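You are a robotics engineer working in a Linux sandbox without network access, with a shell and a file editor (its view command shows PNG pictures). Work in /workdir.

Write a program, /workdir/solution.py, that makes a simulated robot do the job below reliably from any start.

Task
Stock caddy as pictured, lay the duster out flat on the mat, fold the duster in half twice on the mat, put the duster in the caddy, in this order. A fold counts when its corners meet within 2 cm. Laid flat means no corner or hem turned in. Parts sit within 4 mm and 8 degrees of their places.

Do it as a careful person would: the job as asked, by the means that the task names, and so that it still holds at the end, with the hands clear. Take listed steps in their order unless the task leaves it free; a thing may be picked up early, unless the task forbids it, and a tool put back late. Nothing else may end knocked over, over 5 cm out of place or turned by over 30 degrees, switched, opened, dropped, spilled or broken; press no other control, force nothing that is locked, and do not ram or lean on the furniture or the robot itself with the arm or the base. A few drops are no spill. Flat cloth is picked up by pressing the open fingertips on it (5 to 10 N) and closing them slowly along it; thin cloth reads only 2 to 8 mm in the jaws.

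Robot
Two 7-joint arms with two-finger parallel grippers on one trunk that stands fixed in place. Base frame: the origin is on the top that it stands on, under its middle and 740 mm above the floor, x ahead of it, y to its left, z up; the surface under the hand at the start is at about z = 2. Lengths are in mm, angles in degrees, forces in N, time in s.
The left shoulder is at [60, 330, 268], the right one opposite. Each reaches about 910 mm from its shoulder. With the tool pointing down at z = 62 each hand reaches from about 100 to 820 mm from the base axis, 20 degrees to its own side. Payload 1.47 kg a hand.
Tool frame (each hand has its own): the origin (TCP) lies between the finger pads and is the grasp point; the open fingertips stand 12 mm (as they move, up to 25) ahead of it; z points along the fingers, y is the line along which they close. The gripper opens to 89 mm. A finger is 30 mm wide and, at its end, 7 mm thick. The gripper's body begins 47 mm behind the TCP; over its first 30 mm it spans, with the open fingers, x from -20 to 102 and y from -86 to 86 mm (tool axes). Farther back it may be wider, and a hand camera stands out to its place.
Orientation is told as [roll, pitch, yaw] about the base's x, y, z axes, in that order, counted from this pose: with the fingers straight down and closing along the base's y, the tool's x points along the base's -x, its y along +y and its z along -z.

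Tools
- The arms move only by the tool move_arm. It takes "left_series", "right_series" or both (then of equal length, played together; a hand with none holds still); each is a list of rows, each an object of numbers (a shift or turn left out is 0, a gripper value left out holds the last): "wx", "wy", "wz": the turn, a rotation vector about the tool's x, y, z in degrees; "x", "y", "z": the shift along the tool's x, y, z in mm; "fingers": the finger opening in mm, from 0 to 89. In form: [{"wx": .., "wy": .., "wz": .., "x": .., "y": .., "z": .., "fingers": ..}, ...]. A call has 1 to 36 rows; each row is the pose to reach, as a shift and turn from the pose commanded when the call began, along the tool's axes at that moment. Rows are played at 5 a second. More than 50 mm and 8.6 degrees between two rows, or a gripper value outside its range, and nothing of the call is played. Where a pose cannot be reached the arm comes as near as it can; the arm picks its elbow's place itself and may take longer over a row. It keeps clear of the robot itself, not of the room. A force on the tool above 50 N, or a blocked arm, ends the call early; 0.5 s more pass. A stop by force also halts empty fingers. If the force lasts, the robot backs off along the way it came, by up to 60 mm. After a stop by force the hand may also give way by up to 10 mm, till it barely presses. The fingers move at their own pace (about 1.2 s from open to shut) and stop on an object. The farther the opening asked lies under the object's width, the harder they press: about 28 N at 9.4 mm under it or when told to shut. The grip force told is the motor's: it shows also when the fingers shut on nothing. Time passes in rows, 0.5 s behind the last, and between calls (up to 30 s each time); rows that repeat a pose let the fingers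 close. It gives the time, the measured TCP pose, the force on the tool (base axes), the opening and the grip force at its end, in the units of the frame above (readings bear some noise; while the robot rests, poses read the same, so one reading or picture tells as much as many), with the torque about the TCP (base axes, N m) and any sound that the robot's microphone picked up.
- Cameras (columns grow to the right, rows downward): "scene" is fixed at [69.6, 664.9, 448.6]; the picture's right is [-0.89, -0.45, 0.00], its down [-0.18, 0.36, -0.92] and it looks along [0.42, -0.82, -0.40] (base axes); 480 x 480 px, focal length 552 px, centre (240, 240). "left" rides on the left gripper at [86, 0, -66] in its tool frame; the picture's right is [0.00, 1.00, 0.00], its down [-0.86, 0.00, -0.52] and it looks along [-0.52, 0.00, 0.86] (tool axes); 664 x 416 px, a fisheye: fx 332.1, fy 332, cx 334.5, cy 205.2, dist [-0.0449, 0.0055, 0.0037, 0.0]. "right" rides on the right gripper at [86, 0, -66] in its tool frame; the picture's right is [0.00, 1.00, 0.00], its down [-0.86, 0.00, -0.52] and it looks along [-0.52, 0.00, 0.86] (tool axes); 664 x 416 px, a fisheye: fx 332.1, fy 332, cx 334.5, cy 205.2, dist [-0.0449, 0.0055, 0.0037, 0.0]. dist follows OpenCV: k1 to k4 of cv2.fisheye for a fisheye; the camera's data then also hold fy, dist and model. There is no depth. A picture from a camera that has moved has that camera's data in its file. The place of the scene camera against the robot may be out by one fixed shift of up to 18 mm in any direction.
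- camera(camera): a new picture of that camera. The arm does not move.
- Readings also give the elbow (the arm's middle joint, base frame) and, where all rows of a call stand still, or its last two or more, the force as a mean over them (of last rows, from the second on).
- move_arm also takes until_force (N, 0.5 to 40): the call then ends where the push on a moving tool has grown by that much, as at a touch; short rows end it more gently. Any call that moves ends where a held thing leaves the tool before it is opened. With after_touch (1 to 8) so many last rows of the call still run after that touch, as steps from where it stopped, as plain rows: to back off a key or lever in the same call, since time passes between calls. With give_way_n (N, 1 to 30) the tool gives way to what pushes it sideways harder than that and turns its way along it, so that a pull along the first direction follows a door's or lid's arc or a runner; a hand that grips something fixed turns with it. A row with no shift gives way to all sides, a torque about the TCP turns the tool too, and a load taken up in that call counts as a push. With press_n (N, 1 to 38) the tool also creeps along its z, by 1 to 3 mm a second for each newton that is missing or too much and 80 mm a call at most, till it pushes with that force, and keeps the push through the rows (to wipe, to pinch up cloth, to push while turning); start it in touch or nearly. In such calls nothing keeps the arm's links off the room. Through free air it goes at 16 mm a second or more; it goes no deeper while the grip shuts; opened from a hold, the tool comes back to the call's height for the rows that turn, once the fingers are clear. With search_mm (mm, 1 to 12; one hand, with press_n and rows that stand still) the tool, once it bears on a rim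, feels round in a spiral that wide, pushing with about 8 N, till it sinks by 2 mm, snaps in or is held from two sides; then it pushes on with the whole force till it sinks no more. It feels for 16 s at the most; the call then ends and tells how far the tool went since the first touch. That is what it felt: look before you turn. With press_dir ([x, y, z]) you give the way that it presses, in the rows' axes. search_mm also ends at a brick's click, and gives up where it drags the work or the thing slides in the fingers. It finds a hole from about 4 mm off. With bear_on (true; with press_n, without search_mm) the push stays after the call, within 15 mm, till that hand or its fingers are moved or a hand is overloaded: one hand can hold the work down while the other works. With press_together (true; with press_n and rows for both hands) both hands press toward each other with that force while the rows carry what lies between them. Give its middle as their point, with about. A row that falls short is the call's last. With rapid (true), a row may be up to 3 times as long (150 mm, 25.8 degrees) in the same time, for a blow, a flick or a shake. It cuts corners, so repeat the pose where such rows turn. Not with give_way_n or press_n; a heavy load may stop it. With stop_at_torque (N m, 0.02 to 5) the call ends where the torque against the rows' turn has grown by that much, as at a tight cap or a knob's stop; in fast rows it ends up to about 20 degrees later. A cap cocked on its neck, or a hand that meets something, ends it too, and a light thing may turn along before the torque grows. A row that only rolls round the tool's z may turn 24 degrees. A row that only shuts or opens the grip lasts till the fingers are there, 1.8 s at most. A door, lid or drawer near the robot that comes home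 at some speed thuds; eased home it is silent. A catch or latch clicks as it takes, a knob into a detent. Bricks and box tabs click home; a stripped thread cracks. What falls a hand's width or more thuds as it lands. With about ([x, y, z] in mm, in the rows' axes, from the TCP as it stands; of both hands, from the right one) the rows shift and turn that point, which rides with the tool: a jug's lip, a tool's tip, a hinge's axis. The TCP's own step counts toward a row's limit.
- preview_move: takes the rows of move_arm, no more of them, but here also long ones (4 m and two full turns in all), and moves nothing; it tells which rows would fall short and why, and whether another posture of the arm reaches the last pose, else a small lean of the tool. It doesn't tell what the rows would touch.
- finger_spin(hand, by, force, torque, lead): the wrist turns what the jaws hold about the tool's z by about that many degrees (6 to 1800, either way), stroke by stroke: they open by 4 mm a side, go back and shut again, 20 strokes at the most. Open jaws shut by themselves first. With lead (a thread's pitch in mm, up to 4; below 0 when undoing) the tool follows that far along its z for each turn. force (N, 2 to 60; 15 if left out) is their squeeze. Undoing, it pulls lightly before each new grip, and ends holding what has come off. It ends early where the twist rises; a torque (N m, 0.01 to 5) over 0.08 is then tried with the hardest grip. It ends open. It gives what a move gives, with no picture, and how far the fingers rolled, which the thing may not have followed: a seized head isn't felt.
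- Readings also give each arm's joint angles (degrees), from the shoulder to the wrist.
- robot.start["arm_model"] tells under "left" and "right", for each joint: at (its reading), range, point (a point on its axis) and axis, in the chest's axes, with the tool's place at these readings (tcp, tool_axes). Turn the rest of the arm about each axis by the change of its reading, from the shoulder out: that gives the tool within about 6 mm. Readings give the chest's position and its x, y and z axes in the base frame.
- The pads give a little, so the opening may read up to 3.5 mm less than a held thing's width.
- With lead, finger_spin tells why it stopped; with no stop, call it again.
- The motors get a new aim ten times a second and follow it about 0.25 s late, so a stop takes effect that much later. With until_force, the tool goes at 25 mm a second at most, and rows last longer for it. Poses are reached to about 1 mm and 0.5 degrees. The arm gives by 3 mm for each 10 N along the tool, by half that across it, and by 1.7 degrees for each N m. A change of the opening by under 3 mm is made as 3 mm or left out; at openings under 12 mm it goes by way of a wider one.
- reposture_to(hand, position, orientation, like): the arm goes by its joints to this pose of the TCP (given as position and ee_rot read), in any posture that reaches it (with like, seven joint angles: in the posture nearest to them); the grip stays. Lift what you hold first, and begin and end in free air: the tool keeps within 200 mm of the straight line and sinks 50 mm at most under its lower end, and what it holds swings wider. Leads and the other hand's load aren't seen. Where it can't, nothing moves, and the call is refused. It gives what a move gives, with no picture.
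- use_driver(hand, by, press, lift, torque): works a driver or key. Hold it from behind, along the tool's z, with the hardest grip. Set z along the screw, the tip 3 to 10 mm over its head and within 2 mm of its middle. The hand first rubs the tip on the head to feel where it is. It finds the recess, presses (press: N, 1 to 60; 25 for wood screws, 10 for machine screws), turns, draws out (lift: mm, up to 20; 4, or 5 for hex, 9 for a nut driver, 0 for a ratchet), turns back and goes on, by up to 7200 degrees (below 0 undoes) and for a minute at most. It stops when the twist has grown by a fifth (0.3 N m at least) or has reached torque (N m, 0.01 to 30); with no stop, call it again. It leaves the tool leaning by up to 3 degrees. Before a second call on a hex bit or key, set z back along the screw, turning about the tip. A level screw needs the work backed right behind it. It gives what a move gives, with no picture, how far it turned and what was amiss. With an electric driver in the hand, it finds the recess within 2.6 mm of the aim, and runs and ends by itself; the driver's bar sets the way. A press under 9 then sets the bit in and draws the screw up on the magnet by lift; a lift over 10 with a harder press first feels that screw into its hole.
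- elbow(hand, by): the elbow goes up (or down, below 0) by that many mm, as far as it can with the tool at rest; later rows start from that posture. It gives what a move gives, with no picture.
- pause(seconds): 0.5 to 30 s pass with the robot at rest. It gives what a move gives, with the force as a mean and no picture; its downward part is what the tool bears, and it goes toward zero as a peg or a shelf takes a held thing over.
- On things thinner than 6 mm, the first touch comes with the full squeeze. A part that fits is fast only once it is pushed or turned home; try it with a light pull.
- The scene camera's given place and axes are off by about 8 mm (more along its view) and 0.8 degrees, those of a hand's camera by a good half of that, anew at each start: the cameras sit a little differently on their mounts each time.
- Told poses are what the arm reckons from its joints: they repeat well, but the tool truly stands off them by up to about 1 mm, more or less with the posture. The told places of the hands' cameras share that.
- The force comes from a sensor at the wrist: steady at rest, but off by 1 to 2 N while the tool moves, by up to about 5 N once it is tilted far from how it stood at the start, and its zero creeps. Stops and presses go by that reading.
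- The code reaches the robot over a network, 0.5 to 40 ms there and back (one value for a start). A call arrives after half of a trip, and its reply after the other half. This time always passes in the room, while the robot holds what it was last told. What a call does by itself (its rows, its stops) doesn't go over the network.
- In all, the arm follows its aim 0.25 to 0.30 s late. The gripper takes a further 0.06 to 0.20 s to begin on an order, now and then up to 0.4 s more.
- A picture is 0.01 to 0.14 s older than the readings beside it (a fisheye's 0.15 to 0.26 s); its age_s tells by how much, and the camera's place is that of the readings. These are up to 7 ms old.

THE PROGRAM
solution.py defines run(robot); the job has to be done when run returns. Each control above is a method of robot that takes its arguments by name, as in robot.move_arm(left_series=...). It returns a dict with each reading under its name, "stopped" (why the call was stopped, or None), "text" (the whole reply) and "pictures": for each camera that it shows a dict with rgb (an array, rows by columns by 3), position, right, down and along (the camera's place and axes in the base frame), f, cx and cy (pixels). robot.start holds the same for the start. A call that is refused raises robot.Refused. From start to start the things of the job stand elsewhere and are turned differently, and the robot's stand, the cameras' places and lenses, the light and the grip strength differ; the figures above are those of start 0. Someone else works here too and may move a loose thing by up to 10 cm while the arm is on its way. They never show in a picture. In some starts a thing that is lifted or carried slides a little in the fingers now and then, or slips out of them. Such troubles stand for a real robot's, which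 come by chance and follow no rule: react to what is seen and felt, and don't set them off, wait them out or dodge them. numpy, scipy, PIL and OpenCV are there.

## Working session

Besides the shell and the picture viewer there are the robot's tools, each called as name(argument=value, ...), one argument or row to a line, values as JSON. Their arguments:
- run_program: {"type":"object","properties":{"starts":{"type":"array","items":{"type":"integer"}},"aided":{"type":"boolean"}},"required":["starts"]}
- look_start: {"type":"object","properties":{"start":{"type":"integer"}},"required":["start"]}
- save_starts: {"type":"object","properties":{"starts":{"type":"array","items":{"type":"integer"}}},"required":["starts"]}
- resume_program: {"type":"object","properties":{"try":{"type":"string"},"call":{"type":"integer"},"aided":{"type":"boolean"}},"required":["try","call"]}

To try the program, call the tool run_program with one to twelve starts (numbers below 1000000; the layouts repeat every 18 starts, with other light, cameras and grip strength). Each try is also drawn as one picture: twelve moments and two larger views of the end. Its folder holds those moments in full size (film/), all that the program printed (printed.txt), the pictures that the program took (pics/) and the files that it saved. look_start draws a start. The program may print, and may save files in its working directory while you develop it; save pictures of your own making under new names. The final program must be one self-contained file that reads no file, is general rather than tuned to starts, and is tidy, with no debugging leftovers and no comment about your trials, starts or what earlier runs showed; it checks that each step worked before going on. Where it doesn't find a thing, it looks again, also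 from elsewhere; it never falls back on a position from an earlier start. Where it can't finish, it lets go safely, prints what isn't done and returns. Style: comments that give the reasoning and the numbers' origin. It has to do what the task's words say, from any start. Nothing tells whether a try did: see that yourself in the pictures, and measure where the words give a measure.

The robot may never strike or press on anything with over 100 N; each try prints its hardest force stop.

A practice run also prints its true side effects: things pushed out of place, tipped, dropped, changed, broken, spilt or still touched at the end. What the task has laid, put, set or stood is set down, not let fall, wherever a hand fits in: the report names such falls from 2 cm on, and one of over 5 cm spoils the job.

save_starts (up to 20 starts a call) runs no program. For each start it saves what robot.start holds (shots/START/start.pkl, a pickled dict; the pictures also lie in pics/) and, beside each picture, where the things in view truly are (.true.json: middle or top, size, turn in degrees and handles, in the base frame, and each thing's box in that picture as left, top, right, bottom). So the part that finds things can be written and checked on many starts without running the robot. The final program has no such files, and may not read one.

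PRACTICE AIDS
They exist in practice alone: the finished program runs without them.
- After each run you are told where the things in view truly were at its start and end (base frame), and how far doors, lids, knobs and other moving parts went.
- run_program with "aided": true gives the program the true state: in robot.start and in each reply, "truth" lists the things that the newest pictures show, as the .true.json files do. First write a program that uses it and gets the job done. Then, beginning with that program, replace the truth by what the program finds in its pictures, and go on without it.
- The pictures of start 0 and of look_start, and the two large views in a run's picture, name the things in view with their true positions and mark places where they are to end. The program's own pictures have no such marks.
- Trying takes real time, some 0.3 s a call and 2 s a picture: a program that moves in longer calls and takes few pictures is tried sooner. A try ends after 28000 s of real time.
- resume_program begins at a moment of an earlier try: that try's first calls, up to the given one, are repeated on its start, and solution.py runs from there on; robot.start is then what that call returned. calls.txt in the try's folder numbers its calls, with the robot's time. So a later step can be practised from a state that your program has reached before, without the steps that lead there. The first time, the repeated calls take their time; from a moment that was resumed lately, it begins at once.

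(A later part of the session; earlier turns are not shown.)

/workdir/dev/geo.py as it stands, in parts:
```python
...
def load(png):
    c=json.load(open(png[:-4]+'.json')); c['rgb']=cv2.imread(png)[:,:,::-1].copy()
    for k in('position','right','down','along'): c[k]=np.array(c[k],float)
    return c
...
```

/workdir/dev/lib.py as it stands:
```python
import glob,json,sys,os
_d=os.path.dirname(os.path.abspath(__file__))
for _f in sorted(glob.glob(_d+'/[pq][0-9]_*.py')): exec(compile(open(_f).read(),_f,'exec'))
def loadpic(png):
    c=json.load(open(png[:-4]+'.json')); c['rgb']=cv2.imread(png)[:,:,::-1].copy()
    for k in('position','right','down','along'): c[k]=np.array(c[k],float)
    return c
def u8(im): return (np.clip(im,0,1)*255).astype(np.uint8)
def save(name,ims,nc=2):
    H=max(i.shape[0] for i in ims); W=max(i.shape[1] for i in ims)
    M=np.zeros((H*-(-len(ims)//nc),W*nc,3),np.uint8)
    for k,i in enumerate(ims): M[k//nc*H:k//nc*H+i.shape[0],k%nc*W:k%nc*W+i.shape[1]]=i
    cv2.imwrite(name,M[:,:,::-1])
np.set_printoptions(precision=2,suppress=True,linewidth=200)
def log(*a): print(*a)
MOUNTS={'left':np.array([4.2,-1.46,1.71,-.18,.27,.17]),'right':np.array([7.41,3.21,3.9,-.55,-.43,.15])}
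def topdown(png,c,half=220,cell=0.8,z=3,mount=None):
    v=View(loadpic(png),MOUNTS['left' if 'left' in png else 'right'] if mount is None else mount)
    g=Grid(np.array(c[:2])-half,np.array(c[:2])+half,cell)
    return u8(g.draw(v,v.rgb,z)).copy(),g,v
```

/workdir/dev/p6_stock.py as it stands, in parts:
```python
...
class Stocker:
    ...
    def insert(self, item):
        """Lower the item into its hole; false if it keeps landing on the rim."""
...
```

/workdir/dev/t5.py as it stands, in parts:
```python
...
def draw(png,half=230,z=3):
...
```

run_program(
  starts=[3,4,5,6,9,10,11,12],
  aided=true,
)

```text
start 3: the program ran to its end; ended at 514 s after 253 calls; force stops 0; side effects: none; picture: runs/049_start3/film.png
truly, at the start (base frame, mm): screen spray middle [316.0, 107.0, 58.0], turned 93.0 degrees; swab tube middle [219.0, 12.0, 45.0], turned 12.0 degrees; air blower middle [447.0, 208.0, 54.0], turned 157.0 degrees; keyboard brush middle [273.0, 51.0, 48.0], turned 146.0 degrees; putty pot middle [423.0, 44.0, 30.0], turned -61.0 degrees; duster middle [155.0, 106.0, 19.0], its own corners [[242.0, 178.0, 14.0], [228.0, 104.0, 1.0], [74.0, 55.0, 1.0], [88.0, 169.0, 1.0]], 25% lying open; mat top [297.0, -200.0, 2.0], turned -90.0 degrees; caddy top [238.0, -525.0, 4.0], turned -90.0 degrees; leaflet middle [591.0, -241.0, 133.0], turned -88.0 degrees; caddy middle [267.0, -525.0, 15.0], turned -90.0 degrees
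truly, at the end (base frame, mm): screen spray middle [364.0, -436.0, 62.0], turned 83.0 degrees; swab tube middle [365.0, -478.0, 49.0], turned -68.0 degrees; air blower middle [364.0, -528.0, 58.0], turned 127.0 degrees; keyboard brush middle [365.0, -577.0, 52.0], turned 117.0 degrees; putty pot middle [365.0, -616.0, 34.0], turned -91.0 degrees; duster middle [344.0, -132.0, 4.0], its own corners [[227.0, 15.0, 3.0], [442.0, -27.0, 2.0], [427.0, -257.0, 9.0], [219.0, -249.0, 9.0]], 85% lying open; mat top [297.0, -200.0, 2.0], turned -90.0 degrees; caddy top [238.0, -525.0, 4.0], turned -90.0 degrees; caddy middle [267.0, -525.0, 15.0], turned -90.0 degrees; leaflet middle [591.0, -241.0, 133.0], turned -88.0 degrees

start 4: the program ran to its end; ended at 185 s after 108 calls; force stops 0; side effects: key brush is still touched; picture: runs/049_start4/film.png
truly, at the start (base frame, mm): screen spray middle [639.0, 163.0, 58.0], turned 112.0 degrees; swab tube middle [412.0, 263.0, 45.0], turned 108.0 degrees; air blower middle [398.0, 18.0, 54.0], turned -117.0 degrees; keyboard brush middle [681.0, 22.0, 48.0], turned 88.0 degrees; putty pot middle [487.0, 105.0, 30.0], turned 70.0 degrees; duster middle [248.0, 19.0, 16.0], its own corners [[351.0, 48.0, 1.0], [299.0, -10.0, 20.0], [159.0, -67.0, 1.0], [164.0, 65.0, 16.0]], 26% lying open; mat top [347.0, -250.0, 2.0], turned -90.0 degrees; caddy top [288.0, -575.0, 4.0], turned -90.0 degrees; leaflet middle [646.0, -270.0, 133.0], turned -90.0 degrees; caddy middle [317.0, -575.0, 15.0], turned -90.0 degrees; red t-shirt middle [348.0, 487.0, 30.0], its own corners (two of the hem, then the upper outer ends) [[313.0, 498.0, 2.0], [323.0, 556.0, 2.0], [304.0, 519.0, 23.0], [383.0, 487.0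, 2.0]], the middle of its top edge [381.0, 551.0, 2.0], 21% lying open
truly, at the end (base frame, mm): screen spray middle [414.0, -486.0, 62.0], turned 82.0 degrees; swab tube middle [413.0, -529.0, 49.0], turned 78.0 degrees; air blower middle [413.0, -578.0, 58.0], turned -127.0 degrees; keyboard brush middle [673.0, 26.0, 235.0], turned 88.0 degrees; putty pot middle [487.0, 105.0, 30.0], turned 70.0 degrees; duster middle [248.0, 19.0, 16.0], its own corners [[351.0, 48.0, 1.0], [299.0, -10.0, 20.0], [159.0, -67.0, 1.0], [164.0, 65.0, 16.0]], 26% lying open; mat top [347.0, -250.0, 2.0], turned -90.0 degrees; caddy top [288.0, -575.0, 4.0], turned -90.0 degrees; caddy middle [317.0, -575.0, 15.0], turned -90.0 degrees; leaflet middle [646.0, -273.0, 133.0], turned -90.0 degrees
Trying again: the left hand did not arrive: out of reach

start 5: the program ran to its end; ended at 719 s after 350 calls; force stops 0; side effects: none; picture: runs/049_start5/film.png
truly, at the start (base frame, mm): screen spray middle [312.0, -22.0, 58.0], turned 38.0 degrees; swab tube middle [454.0, -39.0, 45.0], turned -116.0 degrees; air blower middle [446.0, 91.0, 54.0], turned -1.0 degrees; keyboard brush middle [609.0, 34.0, 48.0], turned -100.0 degrees; putty pot middle [508.0, 129.0, 30.0], turned 136.0 degrees; duster middle [162.0, 76.0, 20.0], its own corners [[237.0, 144.0, 1.0], [235.0, 60.0, 25.0], [74.0, 38.0, 2.0], [86.0, 127.0, 4.0]], 24% lying open; mat top [347.0, -250.0, 2.0], turned -90.0 degrees; caddy top [288.0, -575.0, 4.0], turned -90.0 degrees; leaflet middle [638.0, -245.0, 133.0], turned -91.0 degrees; caddy middle [317.0, -575.0, 15.0], turned -90.0 degrees
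truly, at the end (base frame, mm): screen spray middle [414.0, -486.0, 62.0], turned 9.0 degrees; swab tube middle [415.0, -528.0, 49.0], turned 172.0 degrees; air blower middle [416.0, -578.0, 58.0], turned -27.0 degrees; keyboard brush middle [415.0, -625.0, 52.0], turned 90.0 degrees; putty pot middle [415.0, -667.0, 34.0], turned 16.0 degrees; duster middle [317.0, 93.0, 12.0], its own corners [[326.0, 215.0, 7.0], [414.0, 170.0, 5.0], [307.0, -26.0, 1.0], [344.0, 90.0, 1.0]], 35% lying open; mat top [347.0, -250.0, 2.0], turned -90.0 degrees; caddy top [288.0, -575.0, 4.0], turned -90.0 degrees; caddy middle [317.0, -575.0, 15.0], turned -90.0 degrees; leaflet middle [638.0, -245.0, 133.0], turned -91.0 degrees
Trying again: right hand did not arrive: out of reach
Trying again: the right hand did not arrive: stopped in row 14 (right hand): the held thing left the tool; the commanded pose is now the measured one

start 6: the program ran to its end; ended at 468 s after 230 calls; force stops 0; side effects: none; picture: runs/049_start6/film.png
truly, at the start (base frame, mm): screen spray middle [401.0, -3.0, 58.0], turned 98.0 degrees; swab tube middle [452.0, 10.0, 45.0], turned 14.0 degrees; air blower middle [569.0, -4.0, 54.0], turned 6.0 degrees; keyboard brush middle [457.0, 133.0, 48.0], turned -34.0 degrees; putty pot middle [410.0, 142.0, 30.0], turned -1.0 degrees; duster middle [216.0, 86.0, 15.0], its own corners [[316.0, 124.0, 1.0], [269.0, 53.0, 9.0], [122.0, 28.0, 1.0], [140.0, 141.0, 4.0]], 25% lying open; mat top [347.0, -250.0, 2.0], turned -90.0 degrees; caddy top [288.0, -575.0, 4.0], turned -90.0 degrees; leaflet middle [637.0, -309.0, 133.0], turned -90.0 degrees
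truly, at the end (base frame, mm): screen spray middle [414.0, -486.0, 62.0], turned 27.0 degrees; swab tube middle [414.0, -529.0, 49.0], turned -16.0 degrees; air blower middle [414.0, -579.0, 58.0], turned -64.0 degrees; keyboard brush middle [413.0, -625.0, 52.0], turned -94.0 degrees; putty pot middle [415.0, -667.0, 34.0], turned -75.0 degrees; duster middle [467.0, 67.0, 13.0], its own corners [[323.0, 48.0, 5.0], [416.0, 46.0, 1.0], [632.0, 95.0, 16.0], [476.0, 30.0, 1.0]], 26% lying open; mat top [347.0, -250.0, 2.0], turned -90.0 degrees; caddy top [288.0, -575.0, 4.0], turned -90.0 degrees; caddy middle [317.0, -575.0, 15.0], turned -90.0 degrees; leaflet middle [637.0, -309.0, 133.0], turned -90.0 degrees
Trying again: the right hand did not arrive: stopped in row 11 (right hand): the held thing left the tool; the commanded pose is now the measured one
Trying again: the right hand did not arrive: stopped in row 10 (right hand): the held thing left the tool; the commanded pose is now the measured one

start 9: the program ran to its end; ended at 499 s after 252 calls; force stops 0; side effects: none; picture: runs/049_start9/film.png
truly, at the start (base frame, mm): screen spray middle [289.0, 102.0, 58.0], turned -68.0 degrees; swab tube middle [301.0, 206.0, 45.0], turned 130.0 degrees; air blower middle [363.0, 276.0, 54.0], turned -91.0 degrees; keyboard brush middle [255.0, 13.0, 48.0], turned -136.0 degrees; putty pot middle [492.0, 124.0, 30.0], turned -142.0 degrees; duster middle [98.0, 125.0, 17.0], its own corners [[162.0, 186.0, 1.0], [172.0, 107.0, 19.0], [18.0, 69.0, 2.0], [10.0, 177.0, 1.0]], 25% lying open; mat top [247.0, -200.0, 2.0], turned -90.0 degrees; caddy top [188.0, -525.0, 4.0], turned -90.0 degrees; leaflet middle [546.0, -220.0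, 133.0], turned -90.0 degrees; caddy middle [217.0, -525.0, 15.0], turned -90.0 degrees
truly, at the end (base frame, mm): screen spray middle [314.0, -435.0, 62.0], turned -98.0 degrees; swab tube middle [315.0, -478.0, 49.0], turned 40.0 degrees; air blower middle [314.0, -528.0, 58.0], turned -121.0 degrees; keyboard brush middle [314.0, -575.0, 52.0], turned -166.0 degrees; putty pot middle [315.0, -617.0, 34.0], turned -172.0 degrees; duster middle [288.0, 9.0, 4.0], its own corners [[386.0, -137.0, 2.0], [206.0, -110.0, 2.0], [161.0, 153.0, 8.0], [388.0, 134.0, 1.0]], 87% lying open; mat top [247.0, -200.0, 2.0], turned -90.0 degrees; caddy top [188.0, -525.0, 4.0], turned -90.0 degrees; caddy middle [217.0, -525.0, 15.0], turned -90.0 degrees; leaflet middle [546.0, -220.0, 133.0], turned -90.0 degrees

start 10: the program ran to its end; ended at 553 s after 294 calls; force stops 1, the hardest at 54 N; side effects: none; picture: runs/049_start10/film.png
truly, at the start (base frame, mm): screen spray middle [440.0, 222.0, 58.0], turned 171.0 degrees; swab tube middle [491.0, 236.0, 45.0], turned 89.0 degrees; air blower middle [453.0, 57.0, 54.0], turned 25.0 degrees; keyboard brush middle [504.0, 168.0, 48.0], turned -175.0 degrees; putty pot middle [555.0, 177.0, 30.0], turned -74.0 degrees; duster middle [242.0, 170.0, 16.0], its own corners [[346.0, 208.0, 1.0], [307.0, 142.0, 22.0], [138.0, 115.0, 1.0], [195.0, 248.0, 1.0]], 26% lying open; mat top [347.0, -150.0, 2.0], turned -90.0 degrees; caddy top [288.0, -475.0, 4.0], turned -90.0 degrees; leaflet middle [646.0, -170.0, 133.0], turned -90.0 degrees
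truly, at the end (base frame, mm): screen spray middle [415.0, -385.0, 62.0], turned 100.0 degrees; swab tube middle [414.0, -428.0, 49.0], turned -93.0 degrees; air blower middle [415.0, -478.0, 58.0], turned -5.0 degrees; keyboard brush middle [415.0, -525.0, 52.0], turned 105.0 degrees; putty pot middle [414.0, -568.0, 34.0], turned -100.0 degrees; duster middle [271.0, -18.0, 4.0], its own corners [[401.0, -156.0, 11.0], [192.0, -145.0, 2.0], [138.0, 117.0, 1.0], [403.0, 114.0, 1.0]], 89% lying open; mat top [347.0, -150.0, 2.0], turned -90.0 degrees; caddy top [288.0, -475.0, 4.0], turned -90.0 degrees; caddy middle [317.0, -475.0, 15.0], turned -90.0 degrees; black plug middle [339.0, -779.0, 6.0], turned -90.0 degrees
Trying again: the left hand did not arrive: stopped in row 12 (left hand): the held thing left the tool; the commanded pose is now the measured one
Trying again: no hand can get at the swab tube
Trying again: no hand can get at the swab tube
Trying again: no hand can get at the swab tube
Trying again: no hand can get at the swab tube
Trying again: no hand can get at the swab tube
Trying again: no hand can get at the swab tube

start 11: the program ran to its end; ended at 546 s after 283 calls; force stops 0; side effects: none; picture: runs/049_start11/film.png
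truly, at the start (base frame, mm): screen spray middle [361.0, 156.0, 58.0], turned 170.0 degrees; swab tube middle [501.0, 218.0, 45.0], turned -132.0 degrees; air blower middle [475.0, 103.0, 54.0], turned -172.0 degrees; keyboard brush middle [462.0, 329.0, 48.0], turned 70.0 degrees; putty pot middle [610.0, 136.0, 30.0], turned -42.0 degrees; duster middle [212.0, 166.0, 19.0], its own corners [[318.0, 201.0, 17.0], [274.0, 137.0, 19.0], [102.0, 106.0, 1.0], [194.0, 235.0, 1.0]], 24% lying open; mat top [347.0, -150.0, 2.0], turned -90.0 degrees; caddy top [288.0, -475.0, 4.0], turned -90.0 degrees; leaflet middle [637.0, -175.0, 133.0], turned -89.0 degrees; red t-shirt middle [348.0, 587.0, 30.0], its own corners (two of the hem, then the upper outer ends) [[313.0, 598.0, 2.0], [323.0, 656.0, 2.0], [304.0, 619.0, 23.0], [383.0, 587.0, 2.0]], the middle of its top edge [381.0, 651.0, 2.0], 21% lying open
truly, at the end (base frame, mm): screen spray middle [415.0, -386.0, 62.0], turned 136.0 degrees; swab tube middle [414.0, -429.0, 49.0], turned -157.0 degrees; air blower middle [415.0, -479.0, 58.0], turned 119.0 degrees; keyboard brush middle [413.0, -526.0, 52.0], turned 40.0 degrees; putty pot middle [414.0, -568.0, 34.0], turned -69.0 degrees; duster middle [270.0, -14.0, 3.0], its own corners [[181.0, 124.0, 1.0], [402.0, 121.0, 1.0], [400.0, -151.0, 2.0], [182.0, -151.0, 2.0]], 91% lying open; mat top [347.0, -150.0, 2.0], turned -90.0 degrees; caddy top [288.0, -475.0, 4.0], turned -90.0 degrees; caddy middle [317.0, -475.0, 15.0], turned -90.0 degrees; black plug middle [339.0, -779.0, 6.0], turned -90.0 degrees
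Trying again: the right hand did not arrive: stopped in row 12 (right hand): the held thing left the tool; the commanded pose is now the measured one

start 12: the program ran to its end; ended at 514 s after 249 calls; force stops 0; side effects: none; picture: runs/049_start12/film.png
truly, at the start (base frame, mm): screen spray middle [446.0, 98.0, 58.0], turned -31.0 degrees; swab tube middle [473.0, 200.0, 45.0], turned -138.0 degrees; air blower middle [414.0, -28.0, 54.0], turned 70.0 degrees; keyboard brush middle [556.0, 242.0, 48.0], turned -138.0 degrees; putty pot middle [601.0, 94.0, 30.0], turned -13.0 degrees; duster middle [218.0, 18.0, 17.0], its own corners [[323.0, 52.0, 10.0], [284.0, -11.0, 20.0], [124.0, -20.0, 1.0], [199.0, 70.0, 8.0]], 23% lying open; mat top [347.0, -250.0, 2.0], turned -90.0 degrees; caddy top [288.0, -575.0, 4.0], turned -90.0 degrees; leaflet middle [646.0, -287.0, 133.0], turned -90.0 degrees; caddy middle [317.0, -575.0, 15.0], turned -90.0 degrees
truly, at the end (base frame, mm): screen spray middle [415.0, -485.0, 62.0], turned -61.0 degrees; swab tube middle [415.0, -529.0, 49.0], turned -169.0 degrees; air blower middle [414.0, -579.0, 58.0], turned 40.0 degrees; keyboard brush middle [415.0, -626.0, 52.0], turned -167.0 degrees; putty pot middle [414.0, -667.0, 34.0], turned -42.0 degrees; duster middle [395.0, 71.0, 3.0], its own corners [[269.0, -65.0, 2.0], [297.0, 170.0, 1.0], [534.0, 207.0, 3.0], [506.0, -43.0, 19.0]], 90% lying open; mat top [347.0, -250.0, 2.0], turned -90.0 degrees; caddy top [288.0, -575.0, 4.0], turned -90.0 degrees; caddy middle [317.0, -575.0, 15.0], turned -90.0 degrees; leaflet middle [646.0, -287.0, 133.0], turned -90.0 degrees
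```

```bash
cd /workdir; cat > dev/t9.py <<'E'
# maps of the duster looks after stocking, one row a run
import sys; sys.path.insert(0,'dev')
from t5 import *
N=int(os.environ.get('N',6)); SC=float(os.environ.get('SC',0.72)); ims=[]
for R in sys.argv[1:]:
    row=[]
    for f in sorted(glob.glob(R+'/pics/*.png'))[::-1]:
        if 'scene' in f or len(row)>=N: continue
        c=json.load(open(f[:-4]+'.json'))
        if c['along'][2]>-0.93: break
        try: row.append(draw(f,200)[0])
        except Exception: pass
    row=row[::-1]; ims+=row+[np.zeros((400,400,3),np.uint8)]*(N-len(row))
save('v/a.png',[cv2.resize(i,None,fx=SC,fy=SC,interpolation=cv2.INTER_AREA) for i in ims],N)
E
python3 dev/t9.py runs/049_start{3,5,6,9,10,11,12}; for s in 3 5 6 9 10 11 12; do echo "== $s"; grep -h -A200 STOCKED runs/049_start$s/log.txt | grep -E "LOOK|PAIR|TRAIL|TROUBLE|taut|CRASH|pinched" | sed -E 's/\[\[.*\]\] AB.* top [0-9]+//; s/^\[ *[0-9]+\] +//' | cut -c1-150 | tr '\n' '|' | sed 's/|LOOK/\nLOOK/g'; echo; done
```

```text
== 3
LOOK 0.24 t 184  0.25 open 88.7 88.7|TRAIL [{'right': ([202, 149, 28], 39)}, {'right': ([560, 70, 33], 0)}]|pinched [8.0] t 208  0.25 open 88.7 6.8
LOOK 0.32 t 230  0.34 open 88.7 39.5|PAIR way -1 span 112 splay 16 {'left': ([394, 117], 249, 'B59'), 'right': ([362, 25], 86, 'C35')}|pinched [2.1, 2.1] t 264  0.36 open 2.1 2.1|taut 111 + -6 of 242 tension -2.3 (6.8) True|taut 111 + -7 of 242 tension -3.2 (6.8) True|taut 111 + -7 of 242 tension -3.2 (6.8) True|taut 111 + -7 of 242 tension -3.3 (6.8) True
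LOOK 0.57 t 299  0.61 open 88.7 40.1|PAIR way 1 span 215 splay 0 {'left': ([493, 81], 210, ''), 'right': ([308, -28], 182, 'C10')}|pinched [2.5, 8.0] t 341  0.56 open 2.5 6.5|taut 202 + 34 of 139 tension 1.5 (0.2) True
LOOK 0.64 t 369  0.67 open 88.3 40.1|PAIR way -1 span 222 splay 0 {'left': ([345, 27], 243, 'A33'), 'right': ([259, -177], 247, 'B22')}|pinched [2.5, 2.5] t 400  0.65 open 2.5 2.5|taut 208 + 23 of 132 tension 1.6 (0.3) True
LOOK 0.82 t 429  0.86 open 88.7 40.5|PAIR way 1 span 209 splay 0 {'left': ([497, 251], 270, 'D19'), 'right': ([499, 42], 276, 'C12')}|pinched [1.5, 6.5] t 464  0.81 open 1.5 2.5|pinched [6.1] t 488  0.79 open 2.5 2.5|taut 195 + 16 of 145 tension 1.8 (0.3) True
LOOK 0.82 t 514  0.85 open 88.7 39.5|
== 5
LOOK 0.22 t 424  0.24 open 88.9 46.0|TRAIL [{'left': ([219, 120, 28], 215)}, {'left': ([560, 70, 33], 180)}]|pinched [3.4] t 444  0.24 open 2.7 46.0
LOOK 0.44 t 460  0.47 open 88.9 46.0|PAIR way -1 span 155 splay 16 {'left': ([435, 134], 223, 'B40'), 'right': ([328, 42], 248, 'C37')}|pinched [0.0, 7.6] t 499  0.48 open 0.0 7.2|pinched [3.0] t 518  0.46 open 2.7 0.8|TROUBLE left and right hand did not arrive: stopped in row 10 (right hand): the held thing left the tool; the commanded pose is now the measured one
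LOOK 0.26 t 536  0.28 open 88.9 39.9|TRAIL [{'left': ([595, 134, 28], 195)}, {'left': ([560, 70, 33], 180)}]|pinched [6.1] t 556  0.27 open 2.3 39.9
LOOK 0.28 t 574  0.31 open 88.9 39.9|PAIR way -1 span 128 splay 16 {'left': ([436, 127], 53, ''), 'right': ([442, 9], 125, 'C22 A58')}|pinched [2.3, 2.7] t 608  0.26 open 2.3 2.7|taut 128 + 125 of 226 tension 0.9 (0.5) True
LOOK 0.28 t 638  0.3 open 88.9 39.9|PAIR way -1 span 178 splay 0 {'left': ([297, 187], 277, 'A18'), 'right': ([319, 10], 97, '')}|pinched [2.7, 3.0] t 669  0.29 open 1.5 3.0|pinched [6.8] t 692  0.28 open 3.4 3.0|taut 164 + 29 of 176 tension 1.4 (0.0) True
LOOK 0.33 t 719  0.35 open 88.9 39.9|
== 6
LOOK 0.23 t 233  0.25 open 88.9 46.0|TRAIL [{'left': ([283, 129, 28], 211)}, {'left': ([560, 70, 33], 180)}]|pinched [6.1] t 255  0.24 open 2.7 46.0
LOOK 0.32 t 271  0.34 open 88.5 46.0|PAIR way 1 span 225 splay 8 {'left': ([546, 67], 177, 'A41'), 'right': ([344, 55], 183, 'C46')}|pinched [6.8, 1.9] t 310  0.29 open 6.1 1.9|taut 219 + 47 of 129 tension 1.9 (0.0) True
LOOK 0.27 t 338  0.3 open 88.9 39.9|TRAIL [{'right': ([472, -330, 28], -265)}, {'right': ([560, 70, 33], -180)}]|pinched [6.1] t 367  0.27 open 88.9 5.3
LOOK 0.24 t 389  0.27 open 88.9 39.5|TRAIL [{'left': ([542, 63, 28], 183)}, {'left': ([560, 70, 33], 180)}]|pinched [6.5] t 410  0.25 open 6.1 39.5
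LOOK 0.22 t 428  0.26 open 88.9 39.5|TRAIL [{'left': ([566, 74, 28], 185)}, {'left': ([560, 70, 33], 180)}]|pinched [6.1] t 450  0.24 open 5.7 39.5
LOOK 0.22 t 468  0.26 open 88.9 39.5|
== 9
LOOK 0.24 t 209  0.25 open 60.1 88.8|TRAIL [{'right': ([156, 126, 28], 3)}, {'right': ([560, 70, 33], 0)}]|pinched [2.6] t 224  0.25 open 60.1 2.6
LOOK 0.39 t 246  0.41 open 88.8 39.6|PAIR way 1 span 186 splay 8 {'left': ([332, 143], 163, 'B42'), 'right': ([490, 98], 163, '')}|pinched [5.3, 5.6] t 282  0.38 open 1.7 1.7|taut 180 + 23 of 168 tension 0.7 (0.8) True
LOOK 0.44 t 310  0.47 open 88.4 39.6|PAIR way -1 span 178 splay 16 {'left': ([265, -42], 110, 'C39'), 'right': ([318, -197], 135, 'D24')}|pinched [2.3, 5.0] t 340  0.43 open 2.3 2.0|taut 177 + -4 of 176 tension -4.4 (9.0) True|taut 177 + -5 of 176 tension -5.9 (9.0) True|taut 177 + -5 of 176 tension -5.7 (9.0) True|taut 177 + -6 of 176 tension -5.8 (9.0) True
LOOK 0.80 t 373  0.83 open 88.8 39.9|PAIR way -1 span 208 splay 0 {'left': ([303, 227], 272, 'C29'), 'right': ([331, 21], 128, 'D17')}|pinched [5.9, 7.3] t 409  0.79 open 2.6 5.9|taut 194 + 24 of 146 tension 0.5 (0.2) True|taut 194 + 27 of 146 tension 1.5 (0.2) True
LOOK 0.71 t 438  0.75 open 88.8 39.9|PAIR way 1 span 228 splay 0 {'left': ([439, 191], 84, 'B31'), 'right': ([414, -35], 84, 'A32')}|pinched [1.7, 2.0] t 472  0.73 open 1.7 2.0|taut 214 + 47 of 126 tension 1.4 (0.3) True
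LOOK 0.82 t 499  0.87 open 88.8 39.9|
== 10
LOOK 0.24 t 286  0.26 open 46.1 88.8|TRAIL [{'left': ([312, 203, 28], 204)}, {'left': ([560, 155, 33], 180)}]|pinched [6.1] t 306  0.25 open 2.4 88.8|TROUBLE left hand did not arrive: stopped in row 13 (right hand): the force on the tool passed its limit at 54 N (the readings are from after the stop
LOOK 0.34 t 328  0.36 open 40.3 88.8|PAIR way 1 span 155 splay 0 {'left': ([295, 242], 320, 'B29'), 'right': ([442, 194], 170, 'A39')}|pinched [1.9, 5.1] t 369  0.34 open 1.9 2.4|taut 141 + 47 of 199 tension 0.5 (0.2) True|taut 141 + 50 of 199 tension 1.3 (0.2) True
LOOK 0.58 t 398  0.62 open 88.8 39.7|PAIR way -1 span 177 splay 16 {'left': ([294, -92], 120, 'C40'), 'right': ([390, -223], 122, 'D33')}|pinched [1.6, 2.4] t 429  0.61 open 1.6 2.4|taut 177 + 41 of 177 tension 1.1 (0.0) True
LOOK 0.90 t 455  0.96 open 88.8 40.3|PAIR way 1 span 218 splay 0 {'left': ([417, 74], 78, 'B32'), 'right': ([408, -143], 90, 'A36')}|pinched [2.4, 2.4] t 479  0.9 open 2.4 2.4|taut 204 + 23 of 136 tension 1.2 (-0.1) True
LOOK 0.86 t 504  0.9 open 88.8 39.7|PAIR way -1 span 226 splay 0 {'left': ([276, -4], 90, 'C34'), 'right': ([276, -230], 90, 'D27')}|pinched [2.4, 2.4] t 527  0.86 open 2.4 2.4|taut 212 + 21 of 128 tension 1.3 (0.0) True
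LOOK 0.85 t 553  0.89 open 88.8 39.7|
== 11
LOOK 0.22 t 270  0.24 open 45.7 88.9|TRAIL [{'left': ([275, 189, 28], 203)}, {'left': ([560, 154, 33], 180)}]|pinched [6.5] t 289  0.24 open 4.0 88.9
LOOK 0.32 t 305  0.36 open 88.9 88.9|PAIR way 1 span 153 splay 16 {'left': ([517, 117], 195, 'D35'), 'right': ([379, 100], 207, '')}|pinched [4.0, 4.3] t 349  0.33 open 3.6 4.0|taut 153 + 53 of 201 tension 1.1 (-0.1) True
LOOK 0.65 t 375  0.69 open 88.9 39.6|PAIR way -1 span 222 splay 0 {'left': ([295, -49], 101, 'A34'), 'right': ([374, -256], 117, 'B31')}|pinched [2.5, 2.9] t 412  0.67 open 2.5 2.9|taut 207 + 20 of 132 tension -0.1 (0.0) True|taut 207 + 26 of 132 tension 1.5 (0.0) True
LOOK 0.84 t 441  0.87 open 88.9 40.0|PAIR way 1 span 225 splay 0 {'left': ([379, 93], 82, 'D31'), 'right': ([380, -131], 92, 'C31')}|pinched [2.5, 2.2] t 471  0.8 open 2.2 2.2|taut 211 + 19 of 129 tension 0.3 (-0.0) True|taut 211 + 23 of 129 tension 2.0 (-0.0) True
LOOK 0.85 t 497  0.89 open 88.6 40.0|PAIR way -1 span 229 splay 0 {'left': ([276, 7], 83, 'A34'), 'right': ([263, -221], 87, 'B31')}|pinched [2.5, 2.5] t 520  0.82 open 2.5 2.5|taut 215 + 18 of 125 tension 1.7 (-0.0) True
LOOK 0.85 t 546  0.91 open 88.6 39.6|
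== 12
LOOK 0.22 t 229  0.23 open 88.4 46.0|TRAIL [{'left': ([286, 49, 28], 206)}, {'left': ([560, 70, 33], 180)}]|pinched [2.3] t 245  0.23 open 2.3 46.0
LOOK 0.35 t 261  0.37 open 88.4 46.0|PAIR way 1 span 199 splay 8 {'left': ([377, 158], 158, 'B13'), 'right': ([526, 63], 148, 'A55')}|pinched [2.9, 2.9] t 300  0.34 open 2.9 2.9|taut 192 + 7 of 155 tension 1.3 (0.1) True
LOOK 0.42 t 325  0.46 open 88.9 39.5|PAIR way -1 span 157 splay 0 {'left': ([367, -148], 283, 'C34'), 'right': ([360, -305], 64, 'D22 A30')}|pinched [2.9, 1.6] t 359  0.43 open 2.3 1.6|taut 143 + 196 of 197 tension 0.7 (-0.0) False
LOOK 0.42 t 390  0.46 open 88.9 39.5|PAIR way 1 span 194 splay 0 {'left': ([286, 271], 306, 'C43'), 'right': ([402, 116], 126, 'B20')}|pinched [2.9, 2.3] t 425  0.38 open 2.9 2.3|taut 179 + 23 of 160 tension 1.3 (-0.1) True
LOOK 0.71 t 451  0.76 open 88.9 40.3|PAIR way -1 span 200 splay 0 {'left': ([311, -144], 263, 'D7'), 'right': ([288, -343], 92, 'A30')}|pinched [6.5, 2.1] t 483  0.72 open 2.1 2.1|taut 186 + 18 of 154 tension 1.8 (-0.2) True
LOOK 0.86 t 514  0.9 open 88.9 40.0|
```

View /workdir/v/a.png

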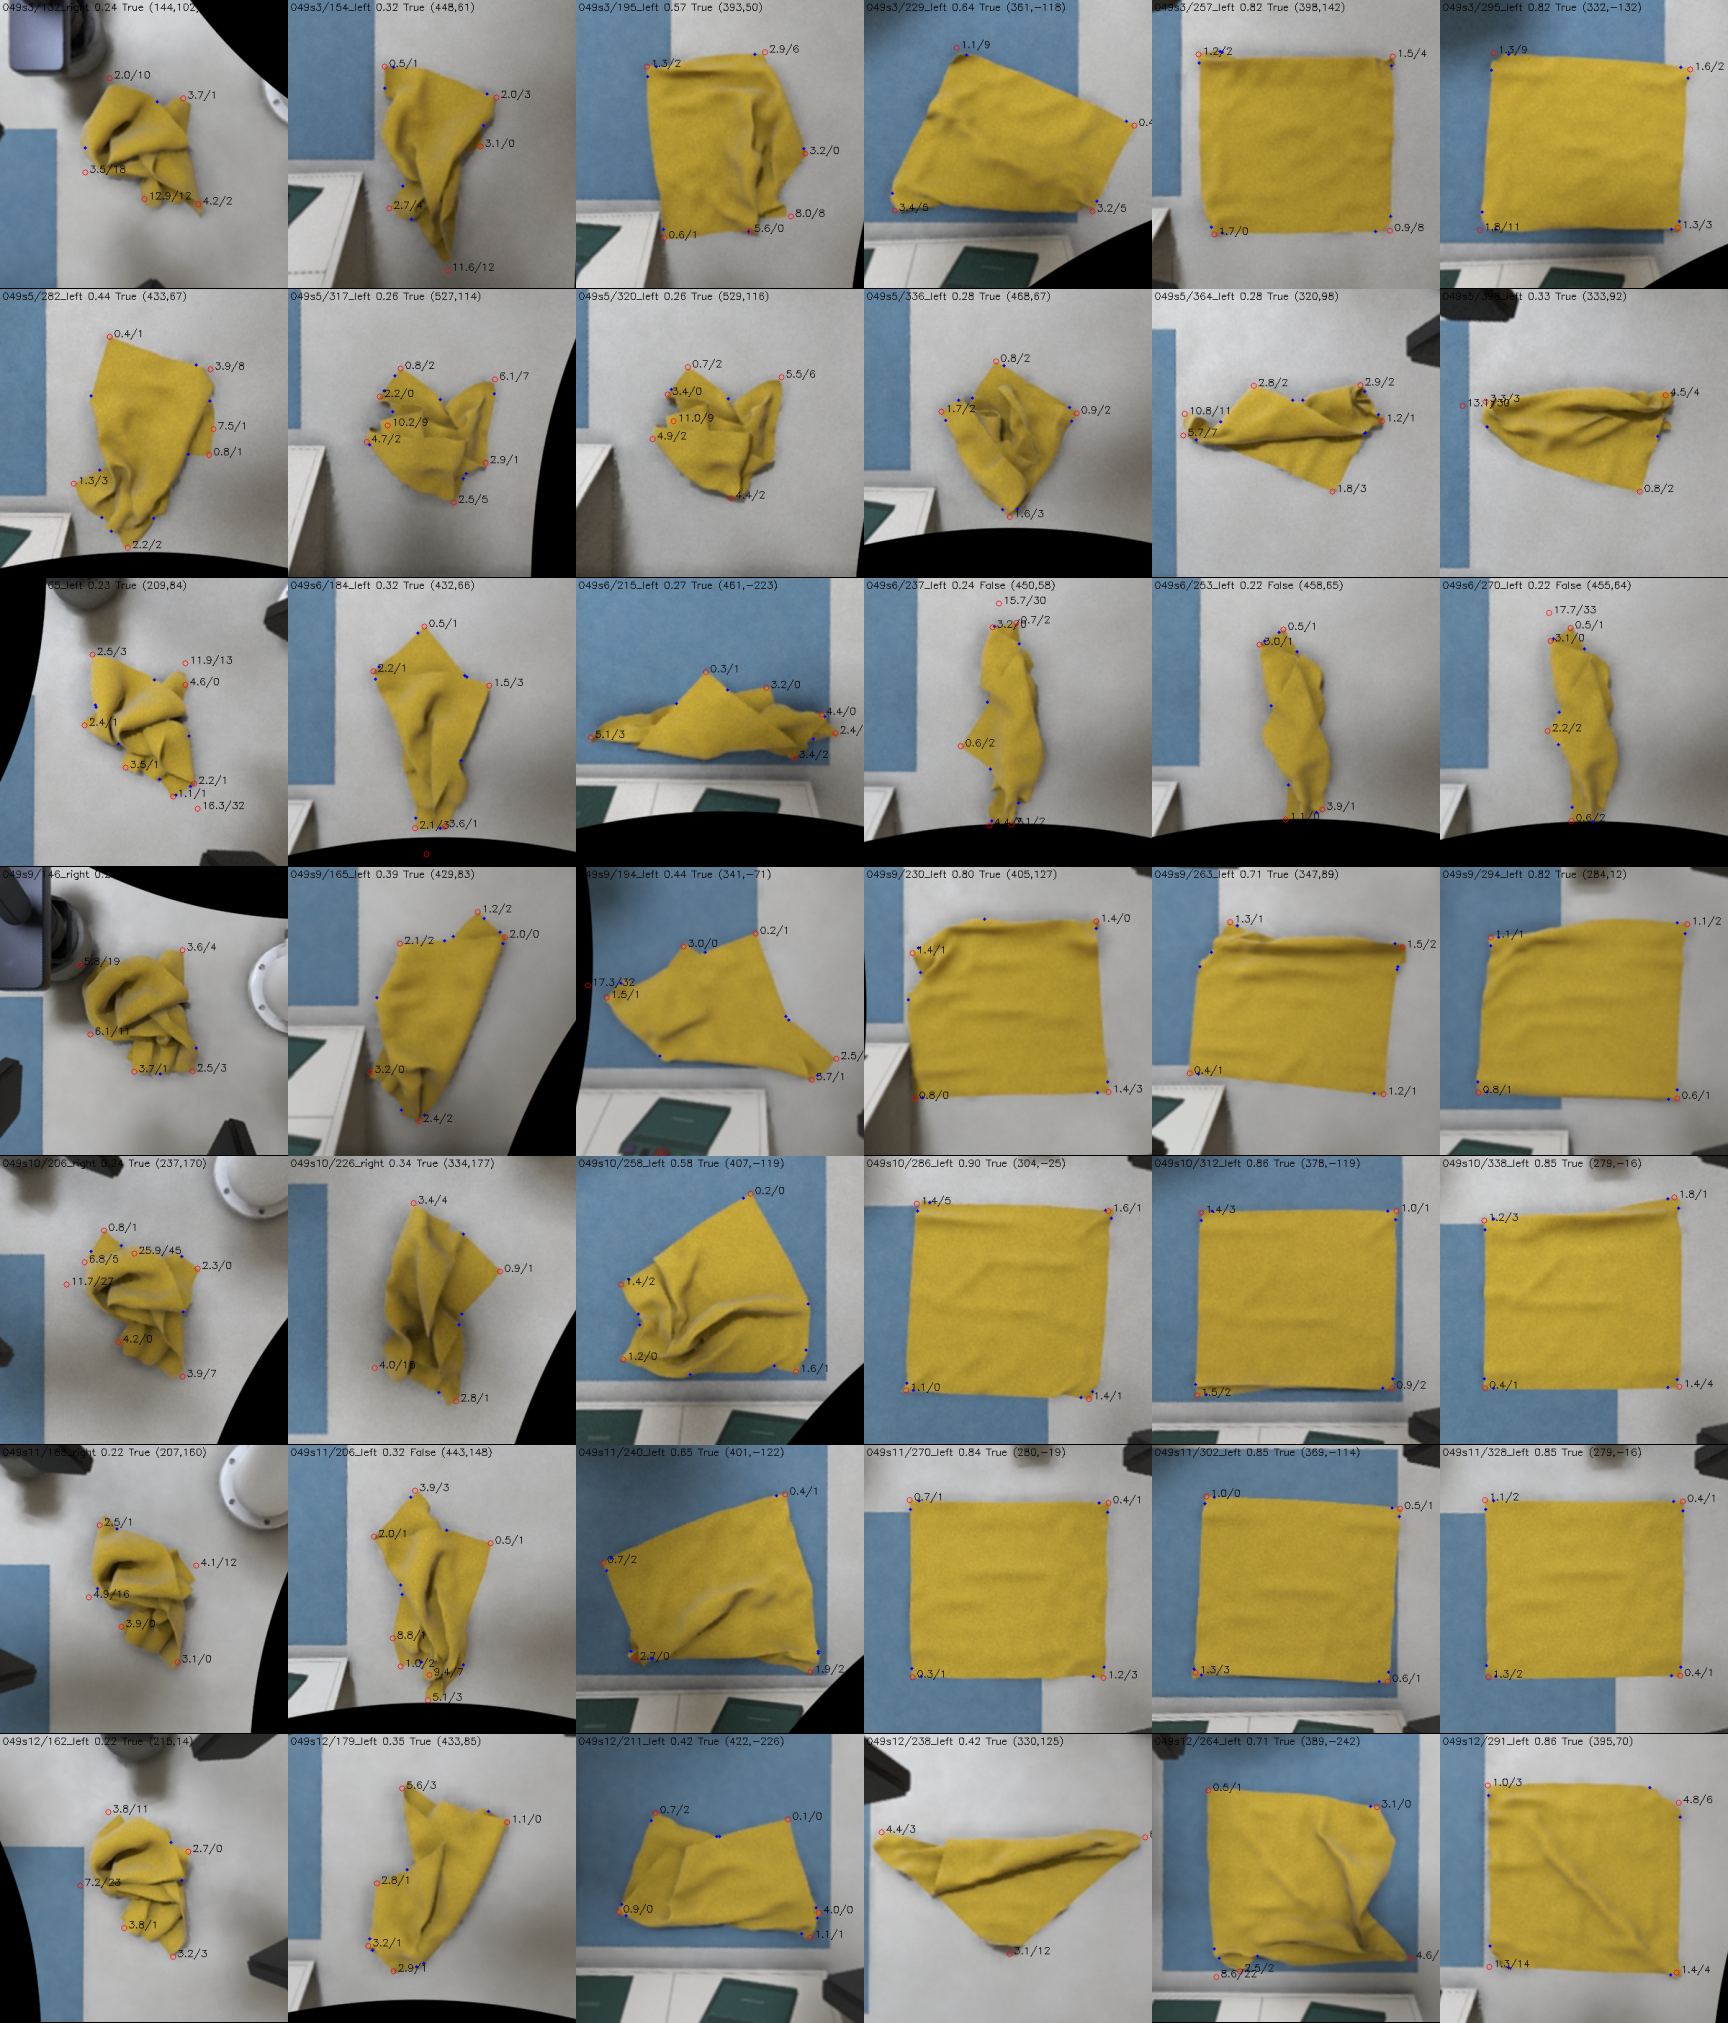

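```bash
cd /workdir; grep -h -A200 STOCKED runs/049_start11/log.txt | tail -19 | cut -c1-200; echo; tail -12 runs/049_start4/log.txt | cut -c1-250; echo; grep -B200 STOCKED runs/049_start5/log.txt | grep -vE "^.{7}(  see|caddy|touch|push|squared)" | cut -c1-170 | head -70
```

```text
[ 916] pinched [2.5, 2.2] t 471 [[200,128,1],[396,117,1],[383,-153,3],[191,-146,2]] AB 274 DC 270 AD 196 BC 192 AC 335 BD 333 top 17 0.8 open 2.2 2.2
[ 944]   taut 211 + 19 of 129 tension 0.3 (-0.0) True
[ 949]   taut 211 + 23 of 129 tension 2.0 (-0.0) True
[ 949] hanging t 480 [[341,161,101],[352,157,318],[341,-117,333],[330,-112,105]] AB 273 DC 275 AD 217 BC 228 AC 362 BD 344 top 345 0.09 open 2.2 2.2
[ 949]   lay [{'l': [188, -5, 358], 'r': [188, -236, 358]}, {'l': [485, -5, 33], 'r': [485, -236, 33]}]
[ 981] laid t 488 [[257,35,2],[474,15,2],[486,-258,6],[239,-241,2]] AB 277 DC 273 AD 218 BC 248 AC 372 BD 348 top 18 0.88 open 2.2 2.2
[ 986] released t 490 [[257,35,2],[472,15,2],[485,-258,3],[239,-241,2]] AB 277 DC 273 AD 216 BC 247 AC 371 BD 346 top 15 0.89 open 40.0 40.0
[ 997] LOOK 0.85 t 497 [[257,35,2],[472,15,2],[484,-259,2],[239,-241,2]] AB 277 DC 274 AD 216 BC 246 AC 371 BD 346 top 16 0.89 open 88.6 40.0
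[ 997]     [([258, 29], 0.5, 1, 260, 229), ([497, 12], 0.6, 1, 230, 260), ([241, -239], 1.0, 0, 242, 260), ([486, -254], 1.3, 3, 261, 242)]
[ 997] PAIR way -1 span 229 splay 0 {'left': ([276, 7], 83, 'A34'), 'right': ([263, -221], 87, 'B31')}
[1026]   level l-1.0 r-0.1 l-0.8 r0.0 l0.1 r-0.2
[1046] pinched [2.5, 2.5] t 520 [[264,33,2],[459,17,2],[475,-256,2],[250,-241,2]] AB 274 DC 273 AD 196 BC 225 AC 358 BD 332 top 18 0.82 open 2.5 2.5
[1073]   taut 215 + 18 of 125 tension 1.7 (-0.0) True
[1073] hanging t 528 [[337,160,321],[333,154,104],[336,-117,105],[332,-117,321]] AB 277 DC 271 AD 217 BC 216 AC 351 BD 347 top 346 0.07 open 2.5 2.5
[1073]   lay [{'l': [501, 99, 358], 'r': [501, -131, 358]}, {'l': [170, 99, 33], 'r': [170, -131, 33]}]
[1105] laid t 536 [[179,124,1],[402,121,1],[400,-151,2],[182,-151,2]] AB 275 DC 272 AD 223 BC 218 AC 353 BD 350 top 21 0.88 open 2.5 2.5
[1110] released t 538 [[181,124,1],[402,121,1],[400,-151,2],[182,-151,2]] AB 275 DC 272 AD 221 BC 218 AC 352 BD 350 top 12 0.91 open 40.3 39.6
[1121] LOOK 0.85 t 546 [[181,124,1],[402,121,1],[400,-151,2],[182,-151,2]] AB 275 DC 272 AD 221 BC 218 AC 352 BD 350 top 12 0.91 open 88.6 39.6
[1122]     [([157, 121], 0.4, 1, 261, 231), ([399, 117], 0.4, 1, 230, 256), ([155, -153], 1.1, 2, 230, 262), ([402, -148], 1.3, 2, 256, 232)]

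    self.carry(hand, item, goal)
    ~~~~~~~~~~^^^^^^^^^^^^^^^^^^
  File "solution.py", line 1037, in carry
    self.bench.move(hand, above, above.position[2], step=35.0)
    ~~~~~~~~~~~~~~~^^^^^^^^^^^^^^^^^^^^^^^^^^^^^^^^^^^^^^^^^^^
  File "solution.py", line 847, in move
    self.travel(hand, goal, self.transit_height(hand, goal, least), **options)
    ~~~~~~~~~~~^^^^^^^^^^^^^^^^^^^^^^^^^^^^^^^^^^^^^^^^^^^^^^^^^^^^^^^^^^^^^^^
  File "solution.py", line 842, in travel
    raise Trouble(f"the {hand} hand did not arrive: {arms.stopped or 'out of reach'}")
<run_path>.Trouble: the left hand did not arrive: out of reach


[  35] calib [   3.41    0.65   -2.07   -0.4     0.02   -0.2   349.37 -249.82    0.08  416.58 -574.79    0.17    0.92] 787 0.24468742270724614
[  36] calib [    1.34    -0.28     6.42    -0.      -0.09    -0.21   348.09  -248.4      0.16 -1245.95  -574.79     0.17     0.14] 293 0.1488098818124518
[  36] t 16.6 Frame(x=349.3657086667001, y=-249.81738375835812, angle=0.07914508101171289) Frame(x=416.58095910456893, y=-574.7909173942508, angle=0.16731510579430614) (-
[  42] plan screen spray right -240 room 63 False
[  57] plan screen spray right -240 room 63 True
[  65] shut t=36.3 right [313.1, -19.4, 75.3] [0.0, 0.1, 119.9] F [0.1, 0.1, 0.4] open 31.5 27.2 q [31, 2, 19, 142, -1, 35, 112] 
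[  94] seated screen spray [0.6 0.  0. ] 0.82 [415.0, -485.0, 62.0]
[  94] plan swab tube right -240 room 55 False
[ 101] plan swab tube right -240 room 56 True
[ 108] shut t=67.5 right [455.0, -37.9, 72.5] [0.1, 0.1, 119.8] F [0.0, 0.0, 0.8] open 24.3 28.3 q [29, 17, 7, 122, -3, 40, 99] 
[ 123] TROUBLE right hand did not arrive: out of reach
[ 136] set down t=81.2 right [399.7, -139.6, 94.7] [0.3, -0.3, 90.1] F [0.0, -0.2, 0.5] open 24.7 28.3 q [21, -2, 7, 143, 1, 38, 118] stopped in row 3 (right hand): the f
[ 139] plan swab tube right -240 room 117 False
[ 147] plan swab tube right -270 room 102 False
[ 152] plan swab tube right -270 room 102 True
[ 164] shut t=99.7 right [401.2, -152.6, 29.8] [0.0, 0.2, 89.9] F [-0.3, 0.2, 1.0] open 23.6 27.8 q [19, 7, 7, 146, -2, 25, 119] 
[ 179] set down t=110.5 right [409.5, -209.8, 30.0] [0.1, 0.1, -90.2] F [0.1, -0.3, 1.3] open 23.6 27.6 q [37, 5, -17, 149, 4, 24, -73] stopped in row 8 (right hand): the
[ 182] plan swab tube right -270 room 95 False
[ 192] plan swab tube right -270 room 93 True
[ 204] shut t=130.4 right [410.8, -206.3, 30.1] [-0.1, -0.1, 90.1] F [0.0, 0.2, 0.1] open 23.6 27.6 q [12, 5, 7, 149, -1, 24, 110] 
[ 223] set down t=141.2 right [409.3, -209.5, 30.0] [-0.1, -0.1, -89.9] F [-0.2, -0.6, 1.1] open 23.6 28.2 q [37, 5, -18, 149, 3, 25, -73] stopped in row 8 (right hand): 
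[ 226] plan swab tube right -270 room 95 False
[ 236] plan swab tube right -270 room 94 True
[ 246] shut t=161.4 right [409.9, -206.8, 30.1] [-0.2, -0.1, 90.2] F [0.1, 0.6, 0.5] open 23.6 27.8 q [11, 5, 7, 149, -1, 24, 110] 
[ 261] set down t=172.0 right [409.9, -209.6, 30.2] [-0.2, 0.1, -89.8] F [-0.1, -0.3, 1.2] open 23.6 28.1 q [38, 5, -18, 149, 4, 25, -74] stopped in row 7 (right hand): t
[ 263] plan swab tube right -270 room 95 False
[ 274] plan swab tube right -270 room 93 True
[ 285] shut t=191.9 right [410.7, -207.3, 30.2] [-0.1, -0.2, 90.0] F [0.1, 0.1, 0.5] open 23.6 27.9 q [12, 5, 6, 149, -1, 24, 110] 
[ 302] set down t=202.9 right [409.2, -209.6, 30.3] [0.0, -0.2, -89.8] F [0.3, -0.2, 1.2] open 23.6 28.1 q [36, 5, -16, 149, 3, 24, -73] stopped in row 8 (right hand): th
[ 305] plan swab tube right -270 room 95 False
[ 317] plan swab tube right -270 room 94 True
[ 327] shut t=222.6 right [410.5, -190.3, 31.3] [-0.2, 50.0, 90.0] F [0.2, -0.2, -0.1] open 23.9 27.9 q [26, 30, 16, 119, -43, 77, 161] 
[ 338] set down t=229.4 right [410.8, -260.7, 57.1] [0.1, -39.9, 90.0] F [0.1, -0.1, 1.1] open 23.6 27.6 q [10, 6, -18, 146, 57, 51, 35] stopped in row 7 (right hand): th
[ 341] plan swab tube right -240 room 107 False
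[ 348] plan swab tube right -240 room 106 True
[ 356] shut t=243.2 right [411.0, -242.3, 74.9] [-0.1, -0.2, 120.1] F [0.4, -0.3, 0.2] open 24.3 28.0 q [9, -4, 4, 150, 0, 33, 73] 
[ 380] seated swab tube [ 0.7 -0.1  0. ] 0.72 [415.0, -528.0, 49.0]
[ 380] plan air blower right -240 room 17 False
[ 387] plan air blower right -240 room 16 True
[ 396] shut t=270.3 right [448.2, 92.9, 63.2] [0.3, 0.0, 120.1] F [-0.2, -0.6, 3.0] open 35.7 26.2 q [30, 33, 19, 101, -14, 47, 116] 
[ 427] seated air blower [1.  1.9 0. ] 0.64 [416.0, -578.0, 58.0]
[ 427] plan keyboard brush right -100 room 18 False
[ 438] plan keyboard brush right -100 room 9 True
[ 447] shut t=305.1 right [610.1, 36.3, 56.9] [-0.2, 0.2, -100.2] F [0.2, -0.8, 1.5] open 22.0 28.0 q [24, 49, 13, 73, -11, 58, -40] 
[ 476] seated keyboard brush [0.1 1.7 0. ] 0.66 [415.0, -625.0, 52.0]
[ 476] plan putty pot right -240 room 54 False
[ 484] plan putty pot right -240 room 55 True
[ 492] shut t=336.8 right [507.9, 132.0, 56.9] [-0.2, -0.2, 120.2] F [0.4, -0.3, -0.3] open 28.9 27.5 q [34, 45, 15, 80, -13, 55, 113] 
[ 497] TROUBLE the right hand did not arrive: stopped in row 14 (right hand): the held thing left the tool; the commanded pose is now the measured one
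[ 502] plan putty pot right -187 room 27 False
[ 508] plan putty pot right -186 room 28 True
[ 518] shut t=356.5 right [444.4, -104.5, 29.6] [0.0, 0.0, 173.7] F [0.2, -0.1, 1.0] open 27.7 28.0 q [19, 16, 10, 133, -6, 30, 41] 
[ 528] set down t=364.1 right [409.7, -209.5, 29.5] [0.2, 0.0, 90.3] F [-0.4, 0.0, 0.7] open 27.7 27.4 q [6, 5, 12, 149, -2, 25, 110] stopped in row 7 (right hand): the f
[ 531] plan putty pot right -270 room 93 False
[ 536] plan putty pot right -270 room 92 True
[ 545] shut t=378.4 right [410.0, -189.8, 30.9] [-0.3, 50.2, 89.4] F [0.2, -0.2, -0.4] open 28.5 27.7 q [20, 31, 23, 119, -45, 80, 163] 
[ 555] set down t=385.2 right [410.6, -248.0, 46.3] [0.0, -39.9, 89.8] F [-0.8, -0.7, 1.3] open 28.5 27.8 q [1, 7, -6, 146, 59, 48, 34] stopped in row 7 (right hand): the
[ 558] plan putty pot right -240 room 100 False
[ 563] plan putty pot right -240 room 99 True
[ 571] shut t=399.7 right [411.1, -230.6, 57.9] [0.0, 0.0, 119.9] F [-0.4, 0.0, 0.5] open 28.9 28.0 q [1, 0, 14, 150, 0, 30, 75] 
[ 593] seated putty pot [0.2 1.3 0. ] 0.54 [415.0, -667.0, 34.0]
[ 593] STOCKED 413.8
```

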